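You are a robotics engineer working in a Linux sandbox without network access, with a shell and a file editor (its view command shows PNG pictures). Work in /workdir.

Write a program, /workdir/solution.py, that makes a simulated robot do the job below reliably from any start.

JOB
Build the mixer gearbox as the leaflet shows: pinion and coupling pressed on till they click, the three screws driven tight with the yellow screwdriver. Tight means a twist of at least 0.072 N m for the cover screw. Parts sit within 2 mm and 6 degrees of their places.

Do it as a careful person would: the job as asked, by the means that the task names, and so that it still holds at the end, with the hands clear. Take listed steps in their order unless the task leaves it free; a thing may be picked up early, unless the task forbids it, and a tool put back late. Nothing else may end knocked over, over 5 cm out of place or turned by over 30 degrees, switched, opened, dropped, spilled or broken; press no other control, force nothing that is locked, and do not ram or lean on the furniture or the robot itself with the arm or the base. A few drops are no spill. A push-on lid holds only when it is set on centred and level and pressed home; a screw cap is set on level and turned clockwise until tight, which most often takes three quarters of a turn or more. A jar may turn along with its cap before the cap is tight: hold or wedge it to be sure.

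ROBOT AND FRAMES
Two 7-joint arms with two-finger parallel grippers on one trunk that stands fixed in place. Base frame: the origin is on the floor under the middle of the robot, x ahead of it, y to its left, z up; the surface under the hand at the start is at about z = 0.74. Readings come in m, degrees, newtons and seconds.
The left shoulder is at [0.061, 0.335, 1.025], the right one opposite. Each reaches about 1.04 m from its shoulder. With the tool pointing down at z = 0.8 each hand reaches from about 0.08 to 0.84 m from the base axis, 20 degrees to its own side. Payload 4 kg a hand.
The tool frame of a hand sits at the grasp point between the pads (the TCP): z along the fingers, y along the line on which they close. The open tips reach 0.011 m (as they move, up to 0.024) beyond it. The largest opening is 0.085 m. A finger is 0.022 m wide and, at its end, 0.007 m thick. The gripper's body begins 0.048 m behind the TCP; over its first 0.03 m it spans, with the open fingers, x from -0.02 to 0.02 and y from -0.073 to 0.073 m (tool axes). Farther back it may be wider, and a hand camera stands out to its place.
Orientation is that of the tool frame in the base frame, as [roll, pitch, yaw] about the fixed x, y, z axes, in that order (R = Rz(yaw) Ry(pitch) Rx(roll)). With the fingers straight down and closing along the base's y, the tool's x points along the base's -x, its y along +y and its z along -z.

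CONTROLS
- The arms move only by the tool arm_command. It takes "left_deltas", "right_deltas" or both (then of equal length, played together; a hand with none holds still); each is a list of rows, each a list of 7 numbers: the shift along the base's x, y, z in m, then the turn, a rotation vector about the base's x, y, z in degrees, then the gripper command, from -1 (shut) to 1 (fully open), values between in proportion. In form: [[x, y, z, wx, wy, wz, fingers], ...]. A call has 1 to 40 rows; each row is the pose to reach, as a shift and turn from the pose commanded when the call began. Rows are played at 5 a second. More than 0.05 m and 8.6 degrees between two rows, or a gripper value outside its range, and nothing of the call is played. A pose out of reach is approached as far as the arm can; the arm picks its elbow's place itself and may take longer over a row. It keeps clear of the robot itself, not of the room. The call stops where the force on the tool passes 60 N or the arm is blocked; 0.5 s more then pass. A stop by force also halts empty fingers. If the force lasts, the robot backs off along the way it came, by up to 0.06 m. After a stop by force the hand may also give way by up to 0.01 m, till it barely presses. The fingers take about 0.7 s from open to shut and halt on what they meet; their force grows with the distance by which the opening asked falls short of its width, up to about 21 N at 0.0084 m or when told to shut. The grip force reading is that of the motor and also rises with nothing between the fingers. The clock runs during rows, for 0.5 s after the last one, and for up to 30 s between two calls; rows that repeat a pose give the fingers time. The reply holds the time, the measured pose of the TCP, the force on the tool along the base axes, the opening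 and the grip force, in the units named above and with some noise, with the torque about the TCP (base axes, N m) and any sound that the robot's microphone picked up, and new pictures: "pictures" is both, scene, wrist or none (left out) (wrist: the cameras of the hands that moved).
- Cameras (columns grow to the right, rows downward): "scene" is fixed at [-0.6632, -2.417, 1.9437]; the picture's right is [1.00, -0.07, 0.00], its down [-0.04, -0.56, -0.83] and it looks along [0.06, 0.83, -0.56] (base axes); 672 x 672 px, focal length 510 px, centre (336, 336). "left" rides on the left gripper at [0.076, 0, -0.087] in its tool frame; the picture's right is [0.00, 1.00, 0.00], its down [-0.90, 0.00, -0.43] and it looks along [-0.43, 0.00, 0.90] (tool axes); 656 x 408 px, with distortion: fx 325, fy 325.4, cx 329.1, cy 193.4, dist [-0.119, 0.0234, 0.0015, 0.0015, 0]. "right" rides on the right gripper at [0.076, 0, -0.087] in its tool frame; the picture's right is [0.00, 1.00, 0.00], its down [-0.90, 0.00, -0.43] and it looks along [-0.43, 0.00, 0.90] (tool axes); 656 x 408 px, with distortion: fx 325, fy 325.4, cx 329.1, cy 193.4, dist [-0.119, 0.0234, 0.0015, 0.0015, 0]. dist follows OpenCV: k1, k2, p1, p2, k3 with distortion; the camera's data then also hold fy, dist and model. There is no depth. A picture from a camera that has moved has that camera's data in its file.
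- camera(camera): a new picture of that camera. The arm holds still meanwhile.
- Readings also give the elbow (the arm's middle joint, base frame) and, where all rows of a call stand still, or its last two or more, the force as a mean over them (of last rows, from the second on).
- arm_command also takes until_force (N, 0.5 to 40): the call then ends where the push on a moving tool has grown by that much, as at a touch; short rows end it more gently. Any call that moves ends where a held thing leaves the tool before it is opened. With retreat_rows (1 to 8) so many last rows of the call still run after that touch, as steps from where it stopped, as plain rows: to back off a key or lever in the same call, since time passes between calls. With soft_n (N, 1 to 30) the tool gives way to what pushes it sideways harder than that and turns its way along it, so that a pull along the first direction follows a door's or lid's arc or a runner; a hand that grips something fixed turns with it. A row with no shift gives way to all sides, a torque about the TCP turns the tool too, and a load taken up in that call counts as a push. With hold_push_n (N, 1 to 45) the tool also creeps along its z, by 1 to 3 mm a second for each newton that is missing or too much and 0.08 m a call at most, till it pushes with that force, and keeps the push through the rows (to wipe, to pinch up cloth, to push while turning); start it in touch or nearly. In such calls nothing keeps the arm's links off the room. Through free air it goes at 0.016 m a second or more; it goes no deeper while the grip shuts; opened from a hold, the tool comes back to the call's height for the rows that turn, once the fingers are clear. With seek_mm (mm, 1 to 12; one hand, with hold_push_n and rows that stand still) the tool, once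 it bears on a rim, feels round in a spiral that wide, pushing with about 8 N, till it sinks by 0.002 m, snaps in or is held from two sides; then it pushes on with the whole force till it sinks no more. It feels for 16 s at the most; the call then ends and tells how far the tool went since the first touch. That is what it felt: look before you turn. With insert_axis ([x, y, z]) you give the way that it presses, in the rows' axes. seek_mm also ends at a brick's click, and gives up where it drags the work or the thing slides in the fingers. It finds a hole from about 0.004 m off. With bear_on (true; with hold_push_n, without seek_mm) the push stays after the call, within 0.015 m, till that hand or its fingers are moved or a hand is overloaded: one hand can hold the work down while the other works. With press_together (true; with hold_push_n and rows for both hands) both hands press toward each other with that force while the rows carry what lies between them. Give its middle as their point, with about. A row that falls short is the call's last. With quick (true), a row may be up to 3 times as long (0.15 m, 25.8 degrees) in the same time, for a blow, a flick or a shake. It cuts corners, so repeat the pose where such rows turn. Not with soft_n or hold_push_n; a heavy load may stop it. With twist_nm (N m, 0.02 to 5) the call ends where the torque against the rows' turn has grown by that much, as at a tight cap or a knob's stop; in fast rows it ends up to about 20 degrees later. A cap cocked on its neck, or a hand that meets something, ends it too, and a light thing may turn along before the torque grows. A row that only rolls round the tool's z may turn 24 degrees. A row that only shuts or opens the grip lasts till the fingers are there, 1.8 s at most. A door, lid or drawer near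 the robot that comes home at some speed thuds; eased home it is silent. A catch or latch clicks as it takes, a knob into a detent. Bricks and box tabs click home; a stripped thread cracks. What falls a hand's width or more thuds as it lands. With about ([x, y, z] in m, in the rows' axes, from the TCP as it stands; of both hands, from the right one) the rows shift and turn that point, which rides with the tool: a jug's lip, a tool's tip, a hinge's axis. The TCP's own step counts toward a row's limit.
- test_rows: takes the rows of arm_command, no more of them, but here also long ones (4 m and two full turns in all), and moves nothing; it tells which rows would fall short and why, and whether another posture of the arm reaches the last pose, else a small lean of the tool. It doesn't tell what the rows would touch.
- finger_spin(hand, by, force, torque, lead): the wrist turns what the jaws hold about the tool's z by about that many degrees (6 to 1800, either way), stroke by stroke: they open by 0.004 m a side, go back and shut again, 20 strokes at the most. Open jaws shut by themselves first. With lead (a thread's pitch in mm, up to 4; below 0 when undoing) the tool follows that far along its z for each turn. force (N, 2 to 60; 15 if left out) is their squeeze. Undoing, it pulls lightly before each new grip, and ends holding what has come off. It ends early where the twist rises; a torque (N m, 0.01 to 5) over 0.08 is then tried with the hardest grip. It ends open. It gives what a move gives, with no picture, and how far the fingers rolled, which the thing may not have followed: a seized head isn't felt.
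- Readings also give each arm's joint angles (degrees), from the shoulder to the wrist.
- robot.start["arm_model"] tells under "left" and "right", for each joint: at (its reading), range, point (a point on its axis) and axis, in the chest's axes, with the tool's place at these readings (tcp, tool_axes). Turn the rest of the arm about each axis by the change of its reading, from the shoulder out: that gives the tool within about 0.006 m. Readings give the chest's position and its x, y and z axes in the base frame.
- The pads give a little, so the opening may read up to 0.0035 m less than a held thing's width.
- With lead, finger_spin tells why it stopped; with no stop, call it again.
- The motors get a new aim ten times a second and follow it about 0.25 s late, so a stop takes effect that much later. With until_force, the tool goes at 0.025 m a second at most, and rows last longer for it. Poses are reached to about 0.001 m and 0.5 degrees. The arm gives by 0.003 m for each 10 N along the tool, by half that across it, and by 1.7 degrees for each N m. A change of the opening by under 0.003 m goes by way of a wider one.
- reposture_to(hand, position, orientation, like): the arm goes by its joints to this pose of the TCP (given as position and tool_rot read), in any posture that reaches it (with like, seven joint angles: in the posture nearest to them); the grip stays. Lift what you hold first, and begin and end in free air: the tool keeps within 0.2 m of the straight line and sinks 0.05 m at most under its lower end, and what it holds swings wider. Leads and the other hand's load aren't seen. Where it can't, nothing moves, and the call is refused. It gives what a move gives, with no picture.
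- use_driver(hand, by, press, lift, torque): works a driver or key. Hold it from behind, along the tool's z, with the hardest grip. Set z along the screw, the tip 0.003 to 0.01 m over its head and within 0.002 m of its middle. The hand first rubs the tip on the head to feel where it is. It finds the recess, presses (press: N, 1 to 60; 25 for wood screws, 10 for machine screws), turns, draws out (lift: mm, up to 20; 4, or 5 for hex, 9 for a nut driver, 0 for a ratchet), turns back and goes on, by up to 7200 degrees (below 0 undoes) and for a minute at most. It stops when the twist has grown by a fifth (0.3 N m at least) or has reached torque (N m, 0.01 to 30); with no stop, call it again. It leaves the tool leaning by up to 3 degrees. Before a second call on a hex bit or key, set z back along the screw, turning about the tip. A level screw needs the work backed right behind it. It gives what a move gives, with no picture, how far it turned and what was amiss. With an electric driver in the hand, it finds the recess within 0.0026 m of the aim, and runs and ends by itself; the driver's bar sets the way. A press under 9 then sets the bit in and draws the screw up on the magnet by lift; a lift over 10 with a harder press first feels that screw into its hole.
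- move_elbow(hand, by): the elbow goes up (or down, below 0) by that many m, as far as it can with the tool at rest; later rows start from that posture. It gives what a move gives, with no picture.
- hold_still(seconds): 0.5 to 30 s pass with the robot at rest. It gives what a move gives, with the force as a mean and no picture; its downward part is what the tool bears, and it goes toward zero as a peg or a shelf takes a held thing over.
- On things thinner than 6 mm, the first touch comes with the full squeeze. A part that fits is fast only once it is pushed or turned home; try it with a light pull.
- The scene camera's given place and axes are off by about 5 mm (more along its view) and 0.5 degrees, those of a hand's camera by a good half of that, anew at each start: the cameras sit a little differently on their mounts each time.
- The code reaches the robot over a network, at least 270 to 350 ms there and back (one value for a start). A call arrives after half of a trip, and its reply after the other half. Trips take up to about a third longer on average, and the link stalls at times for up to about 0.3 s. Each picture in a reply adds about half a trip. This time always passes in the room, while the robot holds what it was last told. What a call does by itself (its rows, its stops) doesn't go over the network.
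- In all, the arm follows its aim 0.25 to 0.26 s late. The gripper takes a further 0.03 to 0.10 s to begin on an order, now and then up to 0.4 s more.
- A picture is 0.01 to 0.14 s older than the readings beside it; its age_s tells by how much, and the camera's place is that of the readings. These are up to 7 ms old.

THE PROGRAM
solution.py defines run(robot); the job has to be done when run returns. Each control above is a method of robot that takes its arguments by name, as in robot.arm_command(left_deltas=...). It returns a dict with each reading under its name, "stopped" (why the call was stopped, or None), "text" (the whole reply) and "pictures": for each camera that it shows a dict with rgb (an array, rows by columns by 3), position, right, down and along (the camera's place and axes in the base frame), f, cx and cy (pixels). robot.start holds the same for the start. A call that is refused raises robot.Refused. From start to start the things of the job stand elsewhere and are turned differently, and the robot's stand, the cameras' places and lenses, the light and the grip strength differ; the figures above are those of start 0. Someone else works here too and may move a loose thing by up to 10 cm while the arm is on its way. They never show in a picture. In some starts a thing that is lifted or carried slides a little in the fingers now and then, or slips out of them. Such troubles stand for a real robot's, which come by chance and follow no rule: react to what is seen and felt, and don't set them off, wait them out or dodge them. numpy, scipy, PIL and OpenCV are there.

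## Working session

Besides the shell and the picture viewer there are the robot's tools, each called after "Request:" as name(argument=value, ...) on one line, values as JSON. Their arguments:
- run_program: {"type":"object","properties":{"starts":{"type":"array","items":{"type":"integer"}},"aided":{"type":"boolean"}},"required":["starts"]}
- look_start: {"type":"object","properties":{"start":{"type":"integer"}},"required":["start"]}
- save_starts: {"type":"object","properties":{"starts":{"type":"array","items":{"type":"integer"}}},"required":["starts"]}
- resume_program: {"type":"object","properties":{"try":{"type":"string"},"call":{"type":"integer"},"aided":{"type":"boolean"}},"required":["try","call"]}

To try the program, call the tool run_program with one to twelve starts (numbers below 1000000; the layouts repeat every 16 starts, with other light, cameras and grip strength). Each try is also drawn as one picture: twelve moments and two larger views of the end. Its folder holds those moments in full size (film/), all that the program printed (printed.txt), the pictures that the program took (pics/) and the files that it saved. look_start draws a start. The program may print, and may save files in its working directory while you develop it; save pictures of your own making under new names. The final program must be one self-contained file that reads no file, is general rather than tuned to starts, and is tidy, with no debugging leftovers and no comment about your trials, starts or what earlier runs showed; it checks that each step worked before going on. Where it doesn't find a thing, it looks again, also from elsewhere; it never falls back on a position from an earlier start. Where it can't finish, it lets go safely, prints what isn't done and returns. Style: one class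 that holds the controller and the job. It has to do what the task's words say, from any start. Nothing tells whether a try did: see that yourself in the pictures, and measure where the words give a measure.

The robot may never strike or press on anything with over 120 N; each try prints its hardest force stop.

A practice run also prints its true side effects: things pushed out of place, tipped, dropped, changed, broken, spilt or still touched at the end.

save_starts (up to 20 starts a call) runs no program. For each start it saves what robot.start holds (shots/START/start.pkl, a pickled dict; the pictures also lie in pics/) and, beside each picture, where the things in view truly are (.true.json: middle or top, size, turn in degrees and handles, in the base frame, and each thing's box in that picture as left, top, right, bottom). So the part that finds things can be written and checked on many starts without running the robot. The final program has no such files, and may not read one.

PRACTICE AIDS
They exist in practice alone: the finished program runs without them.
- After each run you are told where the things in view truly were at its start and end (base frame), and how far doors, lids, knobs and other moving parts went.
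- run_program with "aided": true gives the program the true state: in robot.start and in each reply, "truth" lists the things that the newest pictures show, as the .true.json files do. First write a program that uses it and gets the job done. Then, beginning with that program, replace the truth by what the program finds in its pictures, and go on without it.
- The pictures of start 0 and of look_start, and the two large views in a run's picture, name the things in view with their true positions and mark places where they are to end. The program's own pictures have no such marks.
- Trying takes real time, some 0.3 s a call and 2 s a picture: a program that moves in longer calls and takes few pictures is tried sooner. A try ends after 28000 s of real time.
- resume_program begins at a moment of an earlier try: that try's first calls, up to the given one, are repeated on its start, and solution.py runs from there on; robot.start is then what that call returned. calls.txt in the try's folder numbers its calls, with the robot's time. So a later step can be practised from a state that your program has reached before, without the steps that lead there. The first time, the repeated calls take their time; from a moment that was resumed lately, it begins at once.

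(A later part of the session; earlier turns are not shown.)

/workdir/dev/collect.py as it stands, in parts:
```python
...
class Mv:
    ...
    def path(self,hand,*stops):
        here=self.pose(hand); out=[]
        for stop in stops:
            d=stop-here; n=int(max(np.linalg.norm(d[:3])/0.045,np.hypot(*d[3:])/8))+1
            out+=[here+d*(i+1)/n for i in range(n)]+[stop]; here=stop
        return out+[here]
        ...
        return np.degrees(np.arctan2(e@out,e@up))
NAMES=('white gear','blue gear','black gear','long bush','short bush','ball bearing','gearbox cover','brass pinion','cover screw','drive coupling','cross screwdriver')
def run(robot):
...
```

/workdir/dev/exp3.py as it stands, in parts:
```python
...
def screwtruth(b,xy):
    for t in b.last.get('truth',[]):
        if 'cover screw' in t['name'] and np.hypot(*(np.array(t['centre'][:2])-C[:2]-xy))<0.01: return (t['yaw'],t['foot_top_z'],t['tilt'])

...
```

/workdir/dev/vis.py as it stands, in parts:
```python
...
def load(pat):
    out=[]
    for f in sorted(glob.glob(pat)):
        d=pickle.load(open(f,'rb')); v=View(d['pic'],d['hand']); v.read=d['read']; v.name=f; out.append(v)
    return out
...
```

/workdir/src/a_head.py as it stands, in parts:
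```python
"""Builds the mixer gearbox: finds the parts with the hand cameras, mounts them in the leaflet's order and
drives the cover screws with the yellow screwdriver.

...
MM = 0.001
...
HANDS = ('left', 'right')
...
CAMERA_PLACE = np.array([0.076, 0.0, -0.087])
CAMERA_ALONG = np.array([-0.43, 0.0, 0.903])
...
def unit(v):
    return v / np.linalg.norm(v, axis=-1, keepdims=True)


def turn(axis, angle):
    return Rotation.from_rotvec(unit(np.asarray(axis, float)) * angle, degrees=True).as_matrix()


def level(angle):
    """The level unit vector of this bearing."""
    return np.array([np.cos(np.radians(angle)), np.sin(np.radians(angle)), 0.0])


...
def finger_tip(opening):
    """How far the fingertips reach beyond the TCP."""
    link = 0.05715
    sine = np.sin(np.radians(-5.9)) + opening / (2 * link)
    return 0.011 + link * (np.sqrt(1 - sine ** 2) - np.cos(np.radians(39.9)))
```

```bash
cd /workdir
cat > src/b_view.py <<'E'
# ---------------------------------------------------------------- pictures

BOARD_COLOUR = np.log([88.0, 140.0, 108.0])


def lookup(image, pixels):
    """The image's values at these pixel positions, interpolated; zero outside of it."""
    flat = pixels.reshape(-1, 2).astype(np.float32)
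    padded = np.resize(flat, (-(-len(flat) // 512) * 512, 2)).reshape(-1, 512, 2)
    values = cv2.remap(image, padded, None, cv2.INTER_LINEAR)
    return values.reshape(-1, *image.shape[2:])[:len(flat)].reshape(pixels.shape[:-1] + image.shape[2:])


def ramp(value, zero, one):
    return np.clip((value - zero) / (one - zero), 0, 1)


def level_grid(centre, yaw, half_sizes, step):
    a, b = (np.arange(-round(half / step), round(half / step) + 1) * step for half in half_sizes)
    return centre + a[:, None, None] * level(yaw) + b[None, :, None] * level(yaw + 90)


class View:
    """A picture with its camera. mount is the camera's shift and turn on its mount, shared by its views."""

    def __init__(self, picture, mount, opening=None):
        self.mount = mount
        self.given_place = np.array(picture['position'], float)
        self.given_axes = Rotation.from_matrix(
            np.column_stack([picture['right'], picture['down'], picture['along']])).as_matrix()
        self.focal = np.array([picture['f'], picture.get('fy', picture['f'])])
        self.centre = np.array([picture['cx'], picture['cy']])
        self.distortion = np.array(picture.get('dist', [0.0] * 5), float)
        self.rgb = np.ascontiguousarray(picture['rgb'])
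        self.clear = np.ones(self.rgb.shape[:2], np.float32)
        self.tensors = {}
        if opening is not None:
            self.mask_fingers(opening)
        logs = np.log(self.rgb[::4, ::4][self.clear[::4, ::4] > 0] + 4.0)
        board = logs[(logs[:, 1] - (logs[:, 0] + logs[:, 2]) / 2 > 0.22) & (logs[:, 1] > 3.9)]
        self.balance = BOARD_COLOUR - np.median(board, axis=0) if len(board) > 300 else np.zeros(3)

    @property
    def place(self):
        return self.given_place + self.given_axes @ self.mount[:3]

    @property
    def axes(self):
        return self.given_axes @ cv2.Rodrigues(self.mount[3:].copy())[0]

    def distort(self, local):
        depth = np.maximum(local[..., 2], 1e-3)
        x, y = local[..., 0] / depth, local[..., 1] / depth
        k1, k2, p1, p2, k3 = self.distortion
        r2 = np.minimum(x * x + y * y, 4.0)
        gain = 1 + r2 * (k1 + r2 * (k2 + r2 * k3))
        return np.stack([x * gain + 2 * p1 * x * y + p2 * (r2 + 2 * x * x),
                         y * gain + 2 * p2 * x * y + p1 * (r2 + 2 * y * y)], -1) * self.focal + self.centre

    def project(self, points):
        return self.distort((points - self.place) @ self.axes)

    def ray(self, pixel):
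        matrix = np.array([[self.focal[0], 0, self.centre[0]], [0, self.focal[1], self.centre[1]], [0, 0, 1]])
        x, y = cv2.undistortPoints(np.array([[pixel]], float), matrix, self.distortion).ravel()
        return unit(self.axes @ [x, y, 1])

    def scale(self, point):
        """Pixels per m at this point."""
        return self.focal[0] / np.linalg.norm(point - self.place)

    def sees(self, points):
        return lookup(self.clear, self.project(np.asarray(points))) > 0.99

    def mask_fingers(self, opening):
        down = np.cross(CAMERA_ALONG, [0, -1, 0])
        camera = np.column_stack([[0, 1, 0], -down, CAMERA_ALONG])
        for box in finger_boxes(opening):
            pixels = self.distort((box - CAMERA_PLACE - camera @ self.mount[:3]) @ camera)
            cv2.fillConvexPoly(self.clear, cv2.convexHull(pixels.astype(np.int32)), 0)
        self.clear[-25:] = 0
        self.clear = cv2.erode(self.clear, np.ones((9, 9)), borderValue=0)

    def tones(self):
        """Lightness, greenness and warmth per pixel; the board has 0, 0.36 and -0.2."""
        red, green, blue = cv2.split((np.log(self.rgb + np.float32(4)) + self.balance).astype(np.float32))
        return cv2.merge([(red + green + blue) / 3 - float(BOARD_COLOUR.mean()), green - (red + blue) / 2, red - blue])

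    def tensor(self, blur):
        """The products xx, xy and yy of the colour gradient, scaled so that a step of 1 gives 1."""
        blur = 0.7 * 1.4 ** max(0, round(np.log(blur / 0.7) / np.log(1.4)))
        if blur not in self.tensors:
            smooth = cv2.GaussianBlur(self.tones() * np.float32([1, 1.5, 0.7]), (0, 0), blur)
            gx, gy = (cv2.Scharr(smooth, -1, *d, scale=2.5 * np.hypot(blur, 1.0) / 32) for d in ((1, 0), (0, 1)))
            self.tensors[blur] = cv2.merge([(gx * gx).sum(2), (gx * gy).sum(2), (gy * gy).sum(2)])
        return self.tensors[blur]


def find_board(views, height, size):
    """Centre and bearing of the green board's short side."""
    step = 0.004
    grid = level_grid(np.array([0.6, 0.0, height]), 0, (0.5, 0.75), step)
    green = np.zeros(grid.shape[:2], np.uint8)
    for view in views:
        green |= view.sees(grid) & (lookup(view.tones()[..., 1], view.project(grid)) > 0.2)
    green = cv2.morphologyEx(green, cv2.MORPH_OPEN, np.ones((3, 3))).astype(np.float32)
    best = (0, None, None)
    for yaw in sorted(range(-30, 31, 2), key=abs):
        offsets = level_grid(np.zeros(3), 0, (0.42, 0.42), step)
        inside = (np.abs(offsets @ level(yaw)) < size[0] / 2) & (np.abs(offsets @ level(yaw + 90)) < size[1] / 2)
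        cover = cv2.filter2D(green, -1, inside.astype(np.float32) / inside.sum(), borderType=cv2.BORDER_CONSTANT)
        if cover.max() > best[0] + 0.002:
            best = (cover.max(), grid[cover > cover.max() - 0.001].mean(0), yaw)
    return best[1:] if best[0] > 0.4 else None


def find_holes(view, holes, radius, search):
    """Pixels of dark round holes that lie within search of the given points, all by about the same shift."""
    step = 0.4 * MM
    span = round(1.75 * radius / step)
    distance = np.hypot(*np.mgrid[-span:span + 1, -span:span + 1]) * step
    disc, ring = (distance < radius).astype(np.float32), ((distance > radius) & (distance < 1.75 * radius)).astype(np.float32)
    lightness = view.tones()[..., 0].copy()
    grids = [level_grid(hole, 0, (search + 3 * radius,) * 2, step) for hole in holes]
    contrasts = []
    for grid in grids:
        patch = lookup(lightness, view.project(grid))
        mean = cv2.filter2D(patch, -1, ring / ring.sum())
        spread = np.sqrt(np.maximum(cv2.filter2D(patch * patch, -1, ring / ring.sum()) - mean * mean, 0))
        clear = cv2.erode(view.sees(grid).astype(np.uint8), np.ones((2 * span + 1,) * 2), borderValue=0)
        contrast = mean - cv2.filter2D(patch, -1, disc / disc.sum())
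        contrasts.append((contrast * clear, np.clip(contrast - spread, 0, 0.3) * clear))
    total = sum(cv2.dilate(even, np.ones((9, 9))) for _, even in contrasts)
    i, j = np.unravel_index(cv2.blur(total, (5, 5)).argmax(), total.shape)
    found = {}
    for index, (grid, (contrast, even)) in enumerate(zip(grids, contrasts)):
        window = np.s_[max(i - 8, 0):i + 9, max(j - 8, 0):j + 9]
        if even[window].max() > 0.1:
            weight = np.maximum(contrast[window] - 0.75 * contrast[window].max(), 0)
            found[index] = view.project((grid[window] * weight[..., None]).sum((0, 1)) / weight.sum())
    return found


E
cat >> src/a_head.py <<'E'
def finger_boxes(opening):
    """The corners of boxes, in tool axes, that hold the two fingers with their links."""
    inner, tip = opening / 2 / MM, finger_tip(opening) / MM
    knuckle = -62 - 0.3 * opening / MM
    sections = [(11, [(inner, tip), (inner + 7.5, tip), (inner + 7.5, tip - 38), (inner, tip - 38)]),
                (11, [(inner + 7, tip - 5), (inner + 13.5, tip - 8), (inner + 13.5, tip - 38), (inner + 7, tip - 38)]),
                (14, [(inner + 2, tip - 38), (inner + 27, tip - 38), (inner + 33, tip - 46), (inner + 2, tip - 52)]),
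                (8, [(inner + 20, tip - 42), (inner + 33, tip - 44), (64 + inner / 5, knuckle), (50, knuckle - 12)]),
                (20, [(inner + 2, tip - 43), (inner + 15, tip - 43), (24, -72), (5, -72)])]
    return [np.array([(x, side * y, z) for x in (-half, half) for y, z in corners]) * MM
            for half, corners in sections for side in (-1, 1)]


E
cat > dev/off.py <<'E'
import sys,glob,pickle,json,os
src=''.join(open(f).read() for f in sorted(glob.glob('/workdir/src/[a-z]_*.py')))
exec(compile(src,'/workdir/src_all.py','exec')); open('/workdir/src_all.py','w').write(src)
from PIL import Image
np.set_printoptions(precision=4,suppress=True,linewidth=170)
def loadrun(d,pat='*',mounts=None):
    mounts=mounts or {h:np.zeros(6) for h in HANDS}; out=[]
    for f in sorted(glob.glob(f'{d}/v_*_{pat}.pkl')):
        k=pickle.load(open(f,'rb')); h=k['hand']; v=View(k['pic'],mounts[h],k['read'][h+'_grip_width']); v.hand=h; v.name=os.path.basename(f)[2:-4]; v.read=k['read']; out.append(v)
    return out,mounts
def things(d): return json.load(open(d+'/things.json'))
def mont(ims,cols,f='/tmp/a.png'):
    h=max(i.shape[0] for i in ims); w=max(i.shape[1] for i in ims); W=np.zeros((h*-(-len(ims)//cols),w*cols,3),np.uint8)
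    for k,i in enumerate(ims): W[k//cols*h:k//cols*h+i.shape[0],k%cols*w:k%cols*w+i.shape[1]]=i if i.ndim==3 else i[...,None]
    Image.fromarray(W).save(f)
CASES=[(.64,0),(.59,.05),(.69,-.05),(.64,-.1),(.59,0),(.59,0),(.69,-.1),(.59,.1),(.49,-.05),(.54,0),(.49,.05),(.64,-.05),(.64,-.05),(.59,-.1),(.69,0),(.69,-.1)]
E
cat > /tmp/t.py <<'E'
sys_=__import__('sys'); sys_.path.insert(0,'/workdir/dev')
from off import *
import time
for s in range(16):
    d=pickle.load(open(f'shots/{s}/start.pkl','rb')); t=time.time()
    vs=[View(d['pictures'][c],np.zeros(6),None if c=='scene' else .085) for c in d['pictures']]
    c,y=find_board(vs,.754,(.33,.76)); print(s,np.round((c[:2]-CASES[s]+[.025,0])*1000),y,round(time.time()-t,1),end=' | ')
vs,m=loadrun('runs/020_start4','survey')
mont([(v.rgb*(0.5+0.5*v.clear[...,None])+np.array([80,0,0])*(1-v.clear[...,None])).astype(np.uint8) for v in vs[:2]],2)
E
python /tmp/t.py
```

```text
0 [-3. -4.] 0 0.7 | 1 [-2. -3.] 0 0.6 | 2 [-7.  2.] 0 0.6 | 3 [-14.  -2.] 0 0.6 | 4 [-6. -6.] 0 0.6 | 5 [-3.  0.] 0 0.6 | 6 [-5.  0.] 0 0.7 | 7 [ -1. -12.] 0 0.7 | 8 [15. -6.] 0 0.6 | 9 [-3.  0.] 0 0.6 | 10 [ 5. -2.] 0 0.7 | 11 [5. 2.] 0 0.7 | 12 [-3.  6.] 0 0.6 | 13 [4. 6.] 0 0.6 | 14 [-3. -2.] 0 0.7 | 15 [-5. -2.] 0 0.7 | 
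```

View /tmp/a.png

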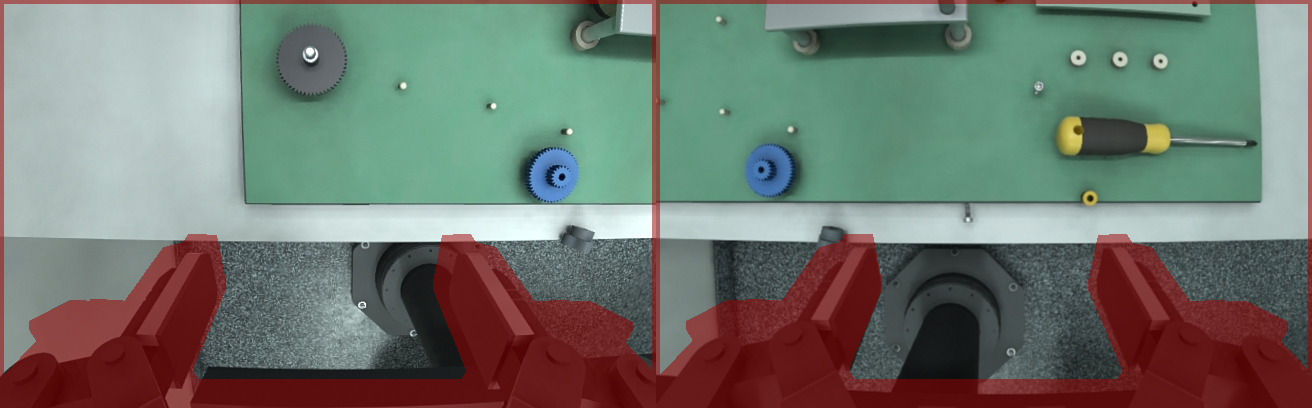

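```bash
cd /workdir; cat > /tmp/t.py <<'E'
sys_=__import__('sys'); sys_.path.insert(0,'/workdir/dev')
from off import *
import time
POSTS=np.array([[0,75,0],[34,-69.5,0],[-34,-69.5,0]])*MM
def calibrate(views,mounts,guess,zs):
    seen=[(v,i,px) for v in views for i,px in find_holes(v,guess+POSTS,2.6*MM,0.025).items()]
    def res(x):
        for k,h in enumerate(HANDS): mounts[h][:]=x[4+6*k:10+6*k]
        P=x[:3]+POSTS@turn(UP,x[3]).T
        return np.concatenate([np.concatenate([(v.project(P[i])-px)/0.3 for v,i,px in seen]),x[4:]/np.tile([.003]*3+[.005]*3,2),[(x[2]-guess[2])/zs]])
    x=np.r_[guess,np.zeros(13)]
    sc=np.r_[[.001]*3,.1,np.tile([.001]*3+[.002]*3,2)]
    x=least_squares(res,x,loss='soft_l1',x_scale=sc).x
    e=np.linalg.norm(res(x)[:2*len(seen)].reshape(-1,2),axis=1)*.3; n=len(seen); bad=[(s[0].name,s[1],round(q,1)) for s,q in zip(seen,e) if q>1.2]
    seen=[s for s,q in zip(seen,e) if q<1.2]
    x=least_squares(res,x,x_scale=sc).x; e=np.linalg.norm(res(x)[:2*len(seen)].reshape(-1,2),axis=1)*.3
    return x,n,bad,np.sqrt((e**2).mean())
for s in (0,1,2,3,4,5,6,7,8,9,10,12):
    d=f'runs/020_start{s}'; vs,m=loadrun(d,'[sc]*'); t=time.time()
    x,n,bad,rms=calibrate(vs,m,np.array([*CASES[s],.8465])+[.006,-.005,0],0.005)
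    print(s,np.round((x[:3]-[*CASES[s],.8465])*1000,1),round(x[3],2),n,bad,round(rms,2),*[np.round(np.r_[m[h][:3]*1000,np.degrees(m[h][3:])],1) for h in HANDS],round(time.time()-t,1))
    pickle.dump((x,m),open(d+'/cal.pkl','wb'))
E
python /tmp/t.py
```

```text
0 [-0.6  0.6  0.1] -0.05 41 [('003_survey', 2, np.float64(57.8)), ('015_near_short_bush', 2, np.float64(2.1)), ('035_near_cover_screw', 2, np.float64(51.2))] 0.36 [ 0.3  0.6 -4.9 -0.1 -0.1  0.1] [ 0.4 -1.8  1.2 -0.1  0.1  0.3] 2.2
1 [-0.3  1.2  0. ] -0.02 39 [('009_calib', 1, np.float64(1.2)), ('010_calib', 0, np.float64(1.4)), ('013_near_drive_coupling', 0, np.float64(60.6)), ('014_near_cover_screw', 0, np.float64(1.4))] 0.5 [ 1.6  0.4 -1.7  0.  -0.1  0.1] [ 0.1 -2.6 -1.2 -0.1  0.2  0.1] 1.9
2 [0.3 0.6 0.1] -0.02 34 [] 0.48 [-0.1  0.1 -0.6 -0.4 -0.2 -0.2] [-0.3 -0.1 -3.1 -0.2  0.2 -0. ] 2.4
3 [ 0.6 -0.7  0.1] 0.03 36 [('027_near_cross_screwdriver', 2, np.float64(37.6))] 0.38 [ 3.4  4.2  1.1 -0.3  0.2  0.3] [-0.5  0.9 -2.  -0.3  0.1 -0.1] 2.6
4 [-1.   0.3 -0. ] -0.07 36 [('005_survey', 0, np.float64(1.4))] 0.59 [-0.1 -2.1  7.1 -0.3 -0.3  0.1] [-0.7 -1.4 -1.9 -0.2 -0.1  0.1] 2.9
5 [-0.1  1.1  0.1] -0.06 38 [] 0.44 [ 0.  -0.5  1.7  0.1  0.1  0.1] [ 0.1  2.   2.1 -0.4  0.2  0. ] 2.4
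6 [0.2 0.5 0.5] 0.01 33 [('005_survey', 0, np.float64(1.5))] 0.38 [ 0.  -2.8 -6.4 -0.2 -0.   0.1] [-0.9 -2.2 -1.5 -0.3  0.1  0.1] 2.6
7 [-0.5  0.4 -0.1] -0.07 35 [('011_calib', 0, np.float64(49.3)), ('033_near_drive_coupling', 0, np.float64(42.5))] 0.42 [ 0.3 -1.1 -2.  -0.4  0.1 -0. ] [-0.1 -0.3 -2.2  0.1 -0.1  0.2] 2.5
8 [ 0.2 -0.2  0.2] 0.08 39 [('023_calib', 0, np.float64(55.9))] 0.39 [1.8 3.  2.1 0.1 0.1 0. ] [ 2.1  2.4 -0.5  0.1  0.   0. ] 2.4
9 [ 0.4  0.6 -0.1] -0.04 36 [('003_survey', 2, np.float64(49.5)), ('031_near_drive_coupling', 2, np.float64(1.2))] 0.43 [ 0.5 -1.3 -0.   0.  -0.  -0.2] [0.  2.9 4.6 0.2 0.1 0.1] 2.5
10 [0.6 0.3 0.1] 0.03 36 [] 0.48 [ 0.2 -0.7 -3.6  0.  -0.2 -0.3] [ 0.9 -0.8 -5.8 -0.   0.2  0.1] 2.4
12 [0.3 0.3 0.5] 0.02 39 [] 0.45 [ 3.5 -2.7 -1.  -0.3 -0.2 -0.1] [ 1.6  2.9 -6.5  0.1 -0.1 -0.1] 2.7
```

```bash
cd /workdir; cat > /tmp/t2.py <<'E'
sys_=__import__('sys'); sys_.path.insert(0,'/workdir/dev')
from off import *
POSTS=np.array([[0,75,0],[34,-69.5,0],[-34,-69.5,0]])*MM
ims=[]
for s in (4,1,9):
    d=f'runs/020_start{s}'; x,m=pickle.load(open(d+'/cal.pkl','rb')); vs=loadrun(d,'survey',m)[0]+loadrun(d,'calib',m)[0]
    P=x[:3]+POSTS@turn(UP,x[3]).T
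    for v in vs:
        f=find_holes(v,P,2.6*MM,.01)
        if f and s==4: print(s,v.name,v.hand,{i:np.round(v.project(P[i])-px,1).tolist() for i,px in f.items()},round(v.pic_age,2) if hasattr(v,'pic_age') else '')
        if s==4 and 'calib' in v.name:
            for i in range(3):
                g=level_grid(P[i],0,(.009,.009),.00012); im=lookup(v.rgb,v.project(g)).copy(); im[75,::3]=(255,0,0); im[::3,75]=(255,0,0); ims.append(im)
mont(ims,12)
E
python /tmp/t2.py
```

```text
4 005_survey left {0: [-1.0, 0.1], 1: [-0.2, -0.1], 2: [-0.2, -0.2]} 
4 006_survey right {1: [0.1, -0.2], 2: [0.0, -0.1]} 
4 008_survey right {0: [-0.9, -0.5], 1: [-0.3, -0.2], 2: [-0.3, -0.5]} 
4 009_calib left {0: [0.2, -0.4], 1: [0.6, -0.5], 2: [0.0, -0.1]} 
4 010_calib left {0: [0.0, 0.5], 1: [0.1, 0.3], 2: [0.1, 0.2]} 
4 011_calib left {0: [-1.4, 0.8], 1: [0.3, 0.3], 2: [0.1, 0.3]} 
4 012_calib left {0: [-0.8, 0.2], 1: [-0.4, -0.1], 2: [0.0, -0.3]} 
4 023_calib right {0: [-0.4, 0.5], 1: [-0.1, -0.0], 2: [-0.6, -0.1]} 
4 024_calib right {0: [0.6, -1.0], 1: [0.8, -0.5], 2: [0.8, -0.8]} 
4 025_calib right {0: [-0.3, -0.0], 1: [0.2, 0.3], 2: [0.1, 0.3]} 
4 026_calib right {0: [-0.1, 0.2], 1: [-0.5, 0.7], 2: [-0.4, 0.6]} 
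```

View /tmp/a.png

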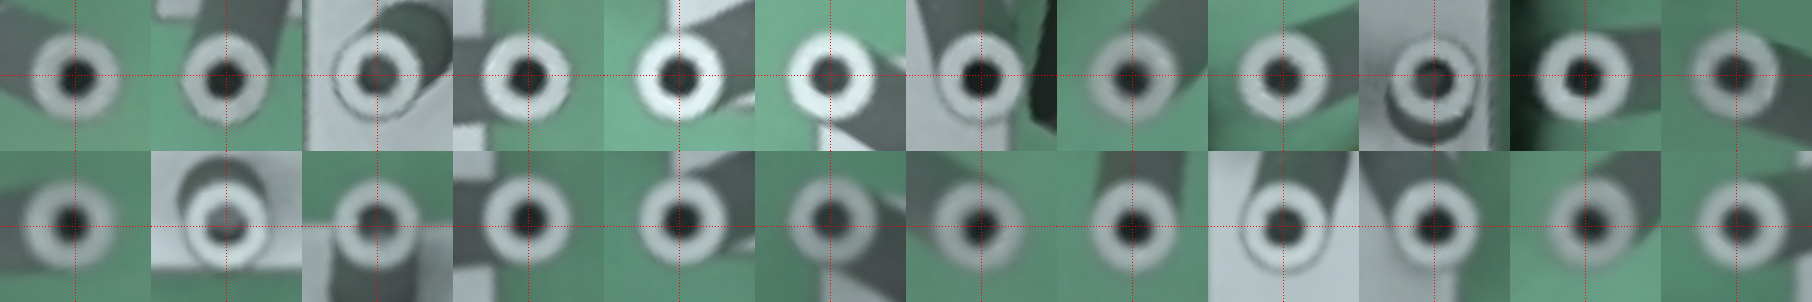

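```bash
cd /workdir; cat > src/c_shape.py <<'E'
# ---------------------------------------------------------------- shapes and how they are fitted to pictures

def disc(radius, x=0.0, y=0.0):
    angles = np.linspace(0, 2 * np.pi, int(np.clip(3 * radius, 16, 48)), endpoint=False)
    return np.column_stack([x + radius * np.cos(angles), y + radius * np.sin(angles)])


def rectangle(x0, x1, y0, y1):
    return np.array([(x0, y0), (x1, y0), (x1, y1), (x0, y1)], float)


def rounded_triangle(reach, radius):
    lobes = [[reach * level(lobe)[:2] + radius * level(lobe + a)[:2] for a in range(-60, 61, 15)] for lobe in (0, 120, 240)]
    return np.concatenate(lobes)


class Shape:
    """Convex prisms (outline, low, high) and round marks on their ends (x, y, z, radius, facing), in mm.

    The origin is the middle of the underside. grain is the size of detail that the fit should smooth over."""

    def __init__(self, name, colour, prisms, marks=(), grain=0.4, spacing=2.0):
        self.name, self.colour, self.grain = name, colour, grain * MM
        self.prisms = [(outline * MM, low * MM, high * MM) for outline, low, high in prisms]
        self.corners = np.array([(*xy, z) for outline, *ends in self.prisms for xy in outline for z in ends])
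        self.height = self.corners[:, 2].max()
        self.radius = np.hypot(*self.corners[:, :2].T).max()
        self.faces, samples = [], []

        def edge(start, end, first, second, sharp):
            count = max(1, round(np.linalg.norm(end - start) / (spacing * MM)))
            samples.extend([*(start + (end - start) * (i + 0.5) / count), *((end - start) / count), *first, *second, sharp]
                           for i in range(count))

        for outline, low, high in self.prisms:
            ring = np.column_stack([outline, np.zeros(len(outline))])
            following = np.roll(ring, -1, axis=0)
            normals = unit(np.cross(following - ring, UP))
            for a, b, normal, before in zip(ring, following, normals, np.roll(normals, 1, axis=0)):
                edge(a + low * UP, b + low * UP, normal, -UP, True)
                edge(a + high * UP, b + high * UP, normal, UP, True)
                edge(a + low * UP, a + high * UP, normal, before, normal @ before < 0.5)
            self.faces.append((np.vstack([normals, UP, -UP]), np.r_[(normals * ring).sum(1), high, -low] - 0.15 * MM))
        for x, y, z, radius, facing in marks:
            ring = np.insert(disc(radius, x, y), 2, z, axis=1) * MM
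            for a, b in zip(ring, np.roll(ring, -1, axis=0)):
                edge(a, b, facing * UP, facing * UP, True)
        samples = np.array(samples)
        self.points, self.tangents, self.first, self.second = (samples[:, i:i + 3] for i in (0, 3, 6, 9))
        self.sharp = samples[:, 12] > 0

    def hides(self, points, eye):
        hidden = np.zeros(len(points), bool)
        for normals, limits in self.faces:
            slope, room = (eye - points) @ normals.T + 1e-12, limits - points @ normals.T
            enter = np.where(slope < 0, room / slope, 0).max(1)
            hidden |= enter < np.where(slope > 0, room / slope, 1).min(1)
        return hidden

    def edges(self, eye):
        """The points, with their tangents, of the edges that an eye in the shape's frame sees."""
        first, second = (((eye - self.points) * normals).sum(1) > 0 for normals in (self.first, self.second))
        shown = np.flatnonzero(np.where(self.sharp, first | second, first ^ second))
        shown = shown[~self.hides(self.points[shown], eye)]
        return self.points[shown], self.tangents[shown]


@dataclass(eq=False)
class Thing:
    """A shape at a place. slack is how unsure its height (m) and its tilt (degrees) are."""
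    shape: Shape
    foot: np.ndarray
    axes: np.ndarray
    slack: tuple = (0.1 * MM, 0.1)
    match: float = 0.0
    evidence: float = 0.0

    @property
    def axis(self):
        return self.axes[:, 2]

    @property
    def tilt(self):
        return np.degrees(np.arccos(np.clip(self.axis[2], -1, 1)))

    @property
    def middle(self):
        return self.foot + self.axis * self.shape.height / 2

    def placed(self, points):
        return self.foot + np.asarray(points) @ self.axes.T

    def local(self, points):
        return (np.asarray(points) - self.foot) @ self.axes

    def moved(self, shift, rotation=np.eye(3)):
        return replace(self, foot=self.middle + shift + rotation @ (self.foot - self.middle), axes=rotation @ self.axes)

    def outline(self, view, blockers=()):
        """Its visible edge points in the room and in the picture, with their normals and lengths in pixels."""
        points, tangents = self.shape.edges(self.local(view.place))
        points, tangents = self.placed(points), tangents @ self.axes.T
        shown = view.sees(points)
        for other in blockers:
            shown &= ~other.shape.hides(other.local(points), other.local(view.place))
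        points, pixels = points[shown], view.project(points[shown])
        steps = view.project(points + tangents[shown]) - pixels
        lengths = np.linalg.norm(steps, axis=1) + 1e-9
        return points, pixels, steps[:, ::-1] * [1, -1] / lengths[:, None], lengths


def edge_energy(view, thing, pixels, normals, blur=0.0):
    """The squared gradient across an edge less that along it, and their sum."""
    tensor = lookup(view.tensor(max(blur, thing.shape.grain) * view.scale(thing.middle)), pixels)
    x, y = normals[..., 0], normals[..., 1]
    return (x * x - y * y) * (tensor[..., 0] - tensor[..., 2]) + 4 * x * y * tensor[..., 1], tensor[..., 0] + tensor[..., 2]


def slide(thing, views, shifts, blockers=()):
    """The thing moved by the one of these shifts at which its edges agree best with the pictures."""
    agreement, length = np.zeros(len(shifts)), 0.0
    for view in views:
        _, pixels, normals, lengths = thing.outline(view, blockers)
        if len(pixels):
            moves = view.project(thing.middle + shifts) - view.project(thing.middle)
            across, total = edge_energy(view, thing, pixels + moves[:, None], normals)
            agreement += (across / (total + 0.1 ** 2)) @ lengths
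            length += lengths.sum()
    best = agreement.argmax()
    return replace(thing.moved(shifts[best]), match=agreement[best] / (length + 10),
                   evidence=agreement[best] - 0.35 * length)


def refine(thing, views, blockers=(), reach=2 * MM):
    """The thing with its edges drawn onto the nearest edges of the pictures, and rated."""
    stiffness = 1 / np.array([5 * MM, 5 * MM, thing.slack[0], *np.radians([thing.slack[1]] * 2), 0.3]) ** 2
    total = np.zeros(6)
    for span in reach * np.array([1, 0.8, 0.6, 0.4, 0.3]):
        matrix, vector = np.diag(stiffness), -stiffness * total
        for view in views:
            points, pixels, normals, lengths = thing.outline(view, blockers)
            if not len(points):
                continue
            width = max(1.0, span * view.scale(thing.middle))
            offsets = np.arange(-round(4 * width) - 1, round(4 * width) + 2) * 0.5
            across, _ = edge_energy(view, thing, pixels[:, None] + normals[:, None] * offsets[:, None], normals[:, None])
            strength = np.sqrt(np.maximum(across, 0))
            before, at, after = strength[:, :-2], strength[:, 1:-1], strength[:, 2:]
            rating = ((at >= before) & (at > after)) * at / (at + 0.15) * np.exp(-0.5 * (offsets[1:-1] / width) ** 2)
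            peak = np.arange(len(points)), rating.argmax(1)
            bend = np.minimum(before[peak] - 2 * at[peak] + after[peak], -1e-9)
            miss = offsets[1:-1][peak[1]] + np.clip(0.25 * (before[peak] - after[peak]) / bend, -0.5, 0.5)
            pull = np.stack([((view.project(points + d) - pixels) * normals).sum(1) / 1e-4 for d in np.eye(3) * 1e-4], 1)
            jacobian = np.hstack([pull, np.cross(points - thing.middle, pull)])
            weighted = jacobian * (rating[peak] * lengths / 3)[:, None]
            matrix, vector = matrix + weighted.T @ jacobian, vector + weighted.T @ miss
        step = np.linalg.solve(matrix, vector)
        total += step
        thing = thing.moved(step[:3], cv2.Rodrigues(step[3:].copy())[0])
    return slide(thing, views, np.zeros((1, 3)), blockers)


def level_shifts(reach, step):
    shifts = level_grid(np.zeros(3), 0, (reach, reach), step).reshape(-1, 3)
    return shifts[np.linalg.norm(shifts, axis=1) <= reach + step / 2]


E
cat > src/d_parts.py <<'E'
# ---------------------------------------------------------------- the kit

def bored(height, radius=3.1):
    return [(0, 0, 0, radius, -1), (0, 0, height, radius, 1)]


PINION = Shape('pinion', 'brass', [(disc(8), 0, 8), (disc(6), 8, 18)], bored(18), grain=0.7)
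WHITE_GEAR = Shape('white gear', 'white', [(disc(21.8), 0, 8), (disc(8), 8, 17.5)], bored(17.5), grain=1.1)
BLUE_GEAR = Shape('blue gear', 'blue', [(disc(6.5), 0, 8.5), (disc(23.8), 8.5, 16.5), (disc(9), 16.5, 26.5)],
                  bored(26.5), grain=1.1)
BLACK_GEAR = Shape('black gear', 'dark', [(disc(8.75), 0, 17.5), (disc(26.8), 17.5, 25.5), (disc(6), 25.5, 42.5),
                                         (disc(4), 42.5, 51.5)], grain=1.1)
LONG_BUSH = Shape('long bush', 'brass', [(disc(6.15), 0, 18.5)], bored(18.5))
SHORT_BUSH = Shape('short bush', 'brass', [(disc(6.15), 0, 9.5)], bored(9.5))
BEARING = Shape('bearing', 'red', [(disc(14), 0, 10)], bored(10, 6) + bored(10, 8.5) + bored(10, 11.3))
COUPLING = Shape('coupling', 'dark', [(disc(10.75), 0, 10), (rounded_triangle(9.3, 6), 10, 20.5)], bored(20.5, 4))
SCREW = Shape('screw', 'steel', [(disc(2.35), 0, 13.5), (disc(4.5), 13.5, 17.5)], spacing=1.5)
COVER = Shape('cover', 'pale', [(rectangle(-85, 85, -44, 44), 0, 4.5), (rectangle(-42, 25, 15, 19.5), 4.5, 16),
                                (rectangle(-42, 25, -19.5, -15), 4.5, 16)],
              [(x, y, 4.5, radius, 1) for x, y, radius in
               ((-75, 0, 2.75), (-22, 0, 3.5), (10, 0, 3.5), (46, 0, 6.5), (69.5, 34, 2.75), (69.5, -34, 2.75))], spacing=4)
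PEG = Shape('peg', 'white', [(disc(2.5), 0, 10)])
BOARD = Shape('board', 'green', [(rectangle(-165, 165, -380, 380), 0, 14)], spacing=12)


E
cat >> dev/off.py <<'E'
SH={'brass pinion':PINION,'white gear':WHITE_GEAR,'blue gear':BLUE_GEAR,'black gear':BLACK_GEAR,'long bush':LONG_BUSH,'short bush':SHORT_BUSH,'ball bearing':BEARING,'drive coupling':COUPLING,'cover screw':SCREW,'gearbox cover':COVER}
def draw(view,things,centre=None,half=None,size=240,blockers=(),text=None):
    if not isinstance(things,(list,tuple)): things=[things]
    t=things[0]; centre=t.middle if centre is None else centre; half=half or max(t.shape.radius,t.shape.height/2)*1.5+.004
    c=view.project(centre); h=half*view.scale(centre); k=size/2/h
    im=cv2.warpAffine(view.rgb,np.array([[k,0,size/2-k*c[0]],[0,k,size/2-k*c[1]]]),(size,size),flags=cv2.INTER_CUBIC)
    for t in things:
        for p in (t.outline(view,blockers)[1]-c)*k+size/2: cv2.circle(im,tuple(np.round(p*4).astype(int)),3,(255,0,0),-1,cv2.LINE_AA,2)
    if text: cv2.putText(im,text,(2,12),0,.42,(255,255,0),1)
    return im
def loadcal(s,run='020'):
    d=f'/workdir/runs/{run}_start{s}'; x,m=pickle.load(open(d+'/cal.pkl','rb')); return d,x,m,loadrun(d,'*',m)[0]
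E
cat > /tmp/t.py <<'E'
sys_=__import__('sys'); sys_.path.insert(0,'/workdir/dev')
from off import *
import time,collections
ims=[]; R=collections.defaultdict(list)
for s in (0,1,2,3,7,9,12):
    d,x,m,vs=loadcal(s)
    for t in things(d):
        if t['name'] not in SH or t['tilt']>1: continue
        sh=SH[t['name']]; c=np.array(t['centre']); z=.764 if sh is COVER else .754 if t['foot_top_z'][0]>.75 else .74
        th=Thing(sh,np.r_[c[:2],z],turn(UP,t['yaw']))
        near=sorted([v for v in vs if 'near' in v.name and v.sees(th.middle)],key=lambda v:np.linalg.norm(v.place-c))[:1]
        sv=sorted([v for v in vs if 'survey' in v.name and v.sees(th.middle)],key=lambda v:np.linalg.norm(v.place-c))[:3]
        if sh is COUPLING: th=max((slide(th.moved(0,turn(UP,a)),near,level_shifts(.004,.001)) for a in range(0,120,10)),key=lambda q:q.evidence)
        t0=time.time(); a=refine(th,sv); dt=time.time()-t0; b=refine(th,near); f=refine(replace(th,slack=(.005,.1)),sv+near)
        R[sh.name].append([*((a.foot-b.foot)[:2]*1000),*((b.foot-th.foot)[:2]*1000),(f.foot[2]-z)*1000,a.match,b.match,len(sv),dt])
        if s in(1,3): ims.append(draw(near[0],b,text='%s %.2f'%(sh.name,b.match)))
for k,r in R.items(): r=np.array(r); print('%-11s'%k,len(r),'mean',np.round(r.mean(0),2),'sd',np.round(r.std(0)[:7],2),'min',np.round(r.min(0)[5:8],2))
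mont(ims,8)
E
python /tmp/t.py
```

```text
white gear  5 mean [-0.    0.47 -0.24 -0.06  0.28  0.79  0.75  2.8   0.17] sd [0.3  0.13 0.54 0.49 0.62 0.01 0.03] min [0.78 0.7  2.  ]
blue gear   6 mean [-0.13  0.64  0.32 -0.05  0.82  0.81  0.77  3.    0.18] sd [0.4  0.35 0.24 0.18 0.33 0.01 0.04] min [0.79 0.73 3.  ]
black gear  7 mean [-0.02  0.44  0.18  0.    0.36  0.82  0.76  2.57  0.13] sd [0.48 0.32 0.4  0.44 0.42 0.03 0.05] min [0.75 0.66 2.  ]
long bush   7 mean [-0.22  0.44  0.26  0.01 -0.06  0.86  0.89  2.86  0.17] sd [0.25 0.35 0.55 0.41 0.28 0.02 0.01] min [0.83 0.86 2.  ]
bearing     7 mean [-0.1   0.45  0.07 -0.01  0.04  0.92  0.93  3.    0.11] sd [0.22 0.28 0.53 0.49 0.41 0.02 0.04] min [0.88 0.83 3.  ]
pinion      6 mean [-0.06  0.45  0.11  0.05  0.54  0.68  0.62  2.83  0.05] sd [0.33 0.5  0.44 0.6  0.44 0.05 0.09] min [0.61 0.49 2.  ]
screw       21 mean [ 0.19  0.14 -0.1   0.05  0.07  0.6   0.65  3.    0.05] sd [0.54 0.6  0.62 0.65 1.   0.1  0.14] min [0.28 0.16 3.  ]
coupling    7 mean [ 0.01  0.34 -0.1   0.15  0.04  0.76  0.78  3.    0.05] sd [0.61 0.21 0.37 0.22 0.42 0.04 0.03] min [0.7  0.74 3.  ]
short bush  6 mean [-0.09  0.14  0.19  0.17  0.03  0.86  0.87  3.    0.11] sd [0.5  0.2  0.48 0.41 0.61 0.01 0.02] min [0.85 0.83 3.  ]
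cover       4 mean [-0.24  0.04  0.04  0.13 -0.89  0.83  0.83  2.    0.09] sd [0.31 0.28 0.44 0.86 0.15 0.02 0.01] min [0.81 0.82 2.  ]
```

View /tmp/a.png

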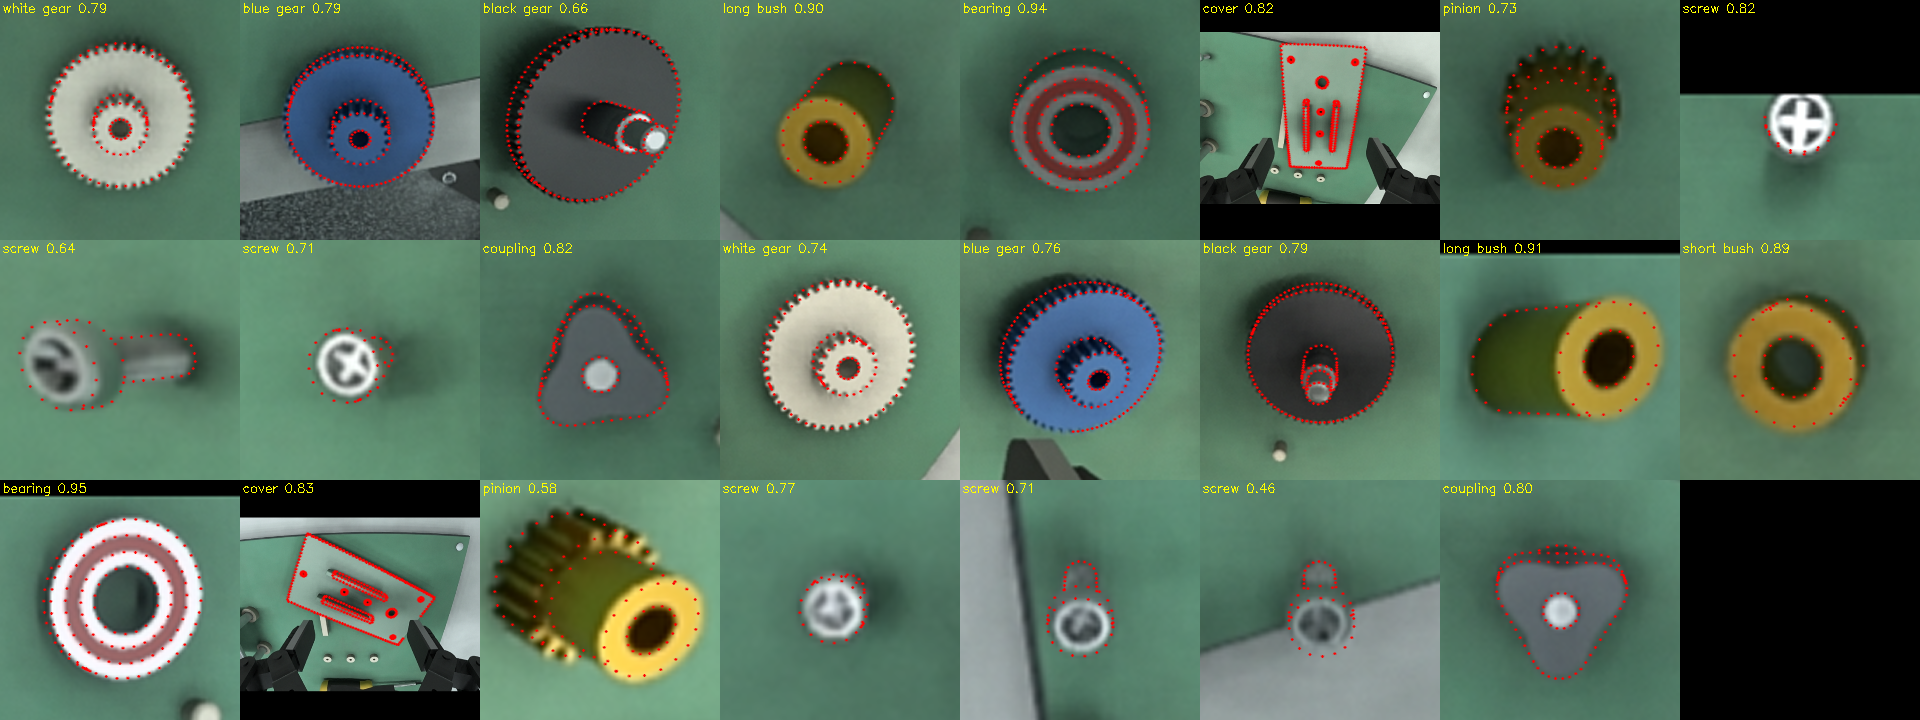

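```bash
cd /workdir; cat > /tmp/t.py <<'E'
sys_=__import__('sys'); sys_.path.insert(0,'/workdir/dev')
from off import *
import collections
data=collections.defaultdict(list)
for s in (0,1,2,3,4,5,7,9):
    d,x,m,vs=loadcal(s)
    for t in things(d):
        if t['name'] not in ('cover screw','gearbox cover','brass pinion') or t['tilt']>1: continue
        sh=SH[t['name']]; c=np.array(t['centre']); z=.764 if sh is COVER else .754 if t['foot_top_z'][0]>.75 else .74
        th=Thing(sh,np.r_[c[:2],z],turn(UP,t['yaw']))
        near=sorted([v for v in vs if 'near' in v.name and v.sees(th.middle) and 30<v.project(th.middle)[1]],key=lambda v:np.linalg.norm(v.place-c))[:3]
        sv=sorted([v for v in vs if 'survey' in v.name and v.sees(th.middle)],key=lambda v:np.linalg.norm(v.place-c))[:2]
        data[sh.name].append((th,near,sv))
    for v in vs: pass
def ev(name,sh,free=False):
    o=[]
    for th,near,sv in data[name]:
        t=replace(th,shape=sh); b=[refine(t,[v]) for v in near]; a=refine(t,sv)
        o.append([np.mean([q.match for q in b]),np.min([q.match for q in b]),a.match,np.std([q.foot[:2] for q in b],axis=0).mean()*1000,np.linalg.norm(b[0].foot-th.foot)*1000])
    o=np.array(o); return np.round(o.mean(0),3),np.round(o.min(0)[:3],2),np.round(o.max(0)[3:],2)
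for rh,rt,zc in ((4.5,4.5,16),(4.4,3.7,16.3),(4.2,3.7,16),(4.0,4.0,16),(3.8,3.8,16),(4.3,4.0,16)):
    pr=[(disc(2.35),0,13.5),(disc(rh),13.5,zc),(disc(rt),zc,17.5)] if rh!=rt else [(disc(2.35),0,13.5),(disc(rh),13.5,17.5)]
    for marks in ([],[(0,0,17.5,2.7,1)]):
        print(rh,rt,len(marks),ev('screw',Shape('s','s',pr,marks,spacing=1.5)))
E
python /tmp/t.py
```

```text
4.5 4.5 0 (array([0.633, 0.569, 0.638, 0.257, 0.8  ]), array([0.22, 0.13, 0.24]), array([0.91, 1.75]))
4.5 4.5 1 (array([0.624, 0.567, 0.615, 0.221, 0.724]), array([0.37, 0.28, 0.33]), array([0.42, 1.32]))
4.4 3.7 0 (array([0.696, 0.625, 0.7  , 0.307, 0.757]), array([0.33, 0.27, 0.38]), array([0.6, 1.7]))
4.4 3.7 1 (array([0.681, 0.62 , 0.673, 0.285, 0.745]), array([0.39, 0.34, 0.4 ]), array([0.61, 1.52]))
4.2 3.7 0 (array([0.692, 0.618, 0.7  , 0.345, 0.811]), array([0.32, 0.27, 0.39]), array([0.63, 1.89]))
4.2 3.7 1 (array([0.677, 0.616, 0.673, 0.302, 0.76 ]), array([0.39, 0.36, 0.41]), array([0.66, 1.62]))
4.0 4.0 0 (array([0.63 , 0.555, 0.647, 0.238, 0.693]), array([0.31, 0.22, 0.34]), array([0.42, 1.59]))
4.0 4.0 1 (array([0.623, 0.557, 0.62 , 0.23 , 0.704]), array([0.38, 0.33, 0.39]), array([0.51, 1.42]))
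3.8 3.8 0 (array([0.612, 0.534, 0.637, 0.326, 0.708]), array([0.31, 0.22, 0.36]), array([0.65, 1.91]))
3.8 3.8 1 (array([0.611, 0.542, 0.611, 0.26 , 0.665]), array([0.39, 0.34, 0.4 ]), array([0.66, 1.48]))
4.3 4.0 0 (array([0.702, 0.624, 0.706, 0.352, 0.798]), array([0.31, 0.3 , 0.34]), array([0.7 , 1.72]))
4.3 4.0 1 (array([0.686, 0.623, 0.679, 0.303, 0.776]), array([0.37, 0.34, 0.38]), array([0.68, 1.61]))
```

```bash
cd /workdir; cat > /tmp/t.py <<'E'
sys_=__import__('sys'); sys_.path.insert(0,'/workdir/dev')
from off import *
sh=Shape('s','s',[(disc(2.35),0,13.5),(disc(4.4),13.5,16.2),(disc(3.8),16.2,17.5)],spacing=1.5); o=[]
for s in (0,1,2,3,4,5,6,7,8,9,12):
    d,x,m,vs=loadcal(s)
    for t in things(d):
        if t['name'] not in ('cover screw',) or t['tilt']>1: continue
        c=np.array(t['centre']); z=.754 if t['foot_top_z'][0]>.75 else .74
        th=Thing(sh,np.r_[c[:2],z],np.eye(3))
        for v in sorted([v for v in vs if 'near_cover' in v.name and v.sees(th.middle) and np.linalg.norm(v.project(th.middle)-[328,190])<120],key=lambda v:np.linalg.norm(v.place-c))[:1]:
            b=refine(th,[v]); o.append((b.match,draw(v,b,half=.012,size=170,text='%d %.2f %s'%(s,b.match,np.round((b.foot-th.foot)[:2]*1000,1)))))
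o.sort(key=lambda q:q[0]); mont([q[1] for q in o],11)
E
python /tmp/t.py
```

```text
(no output)
```

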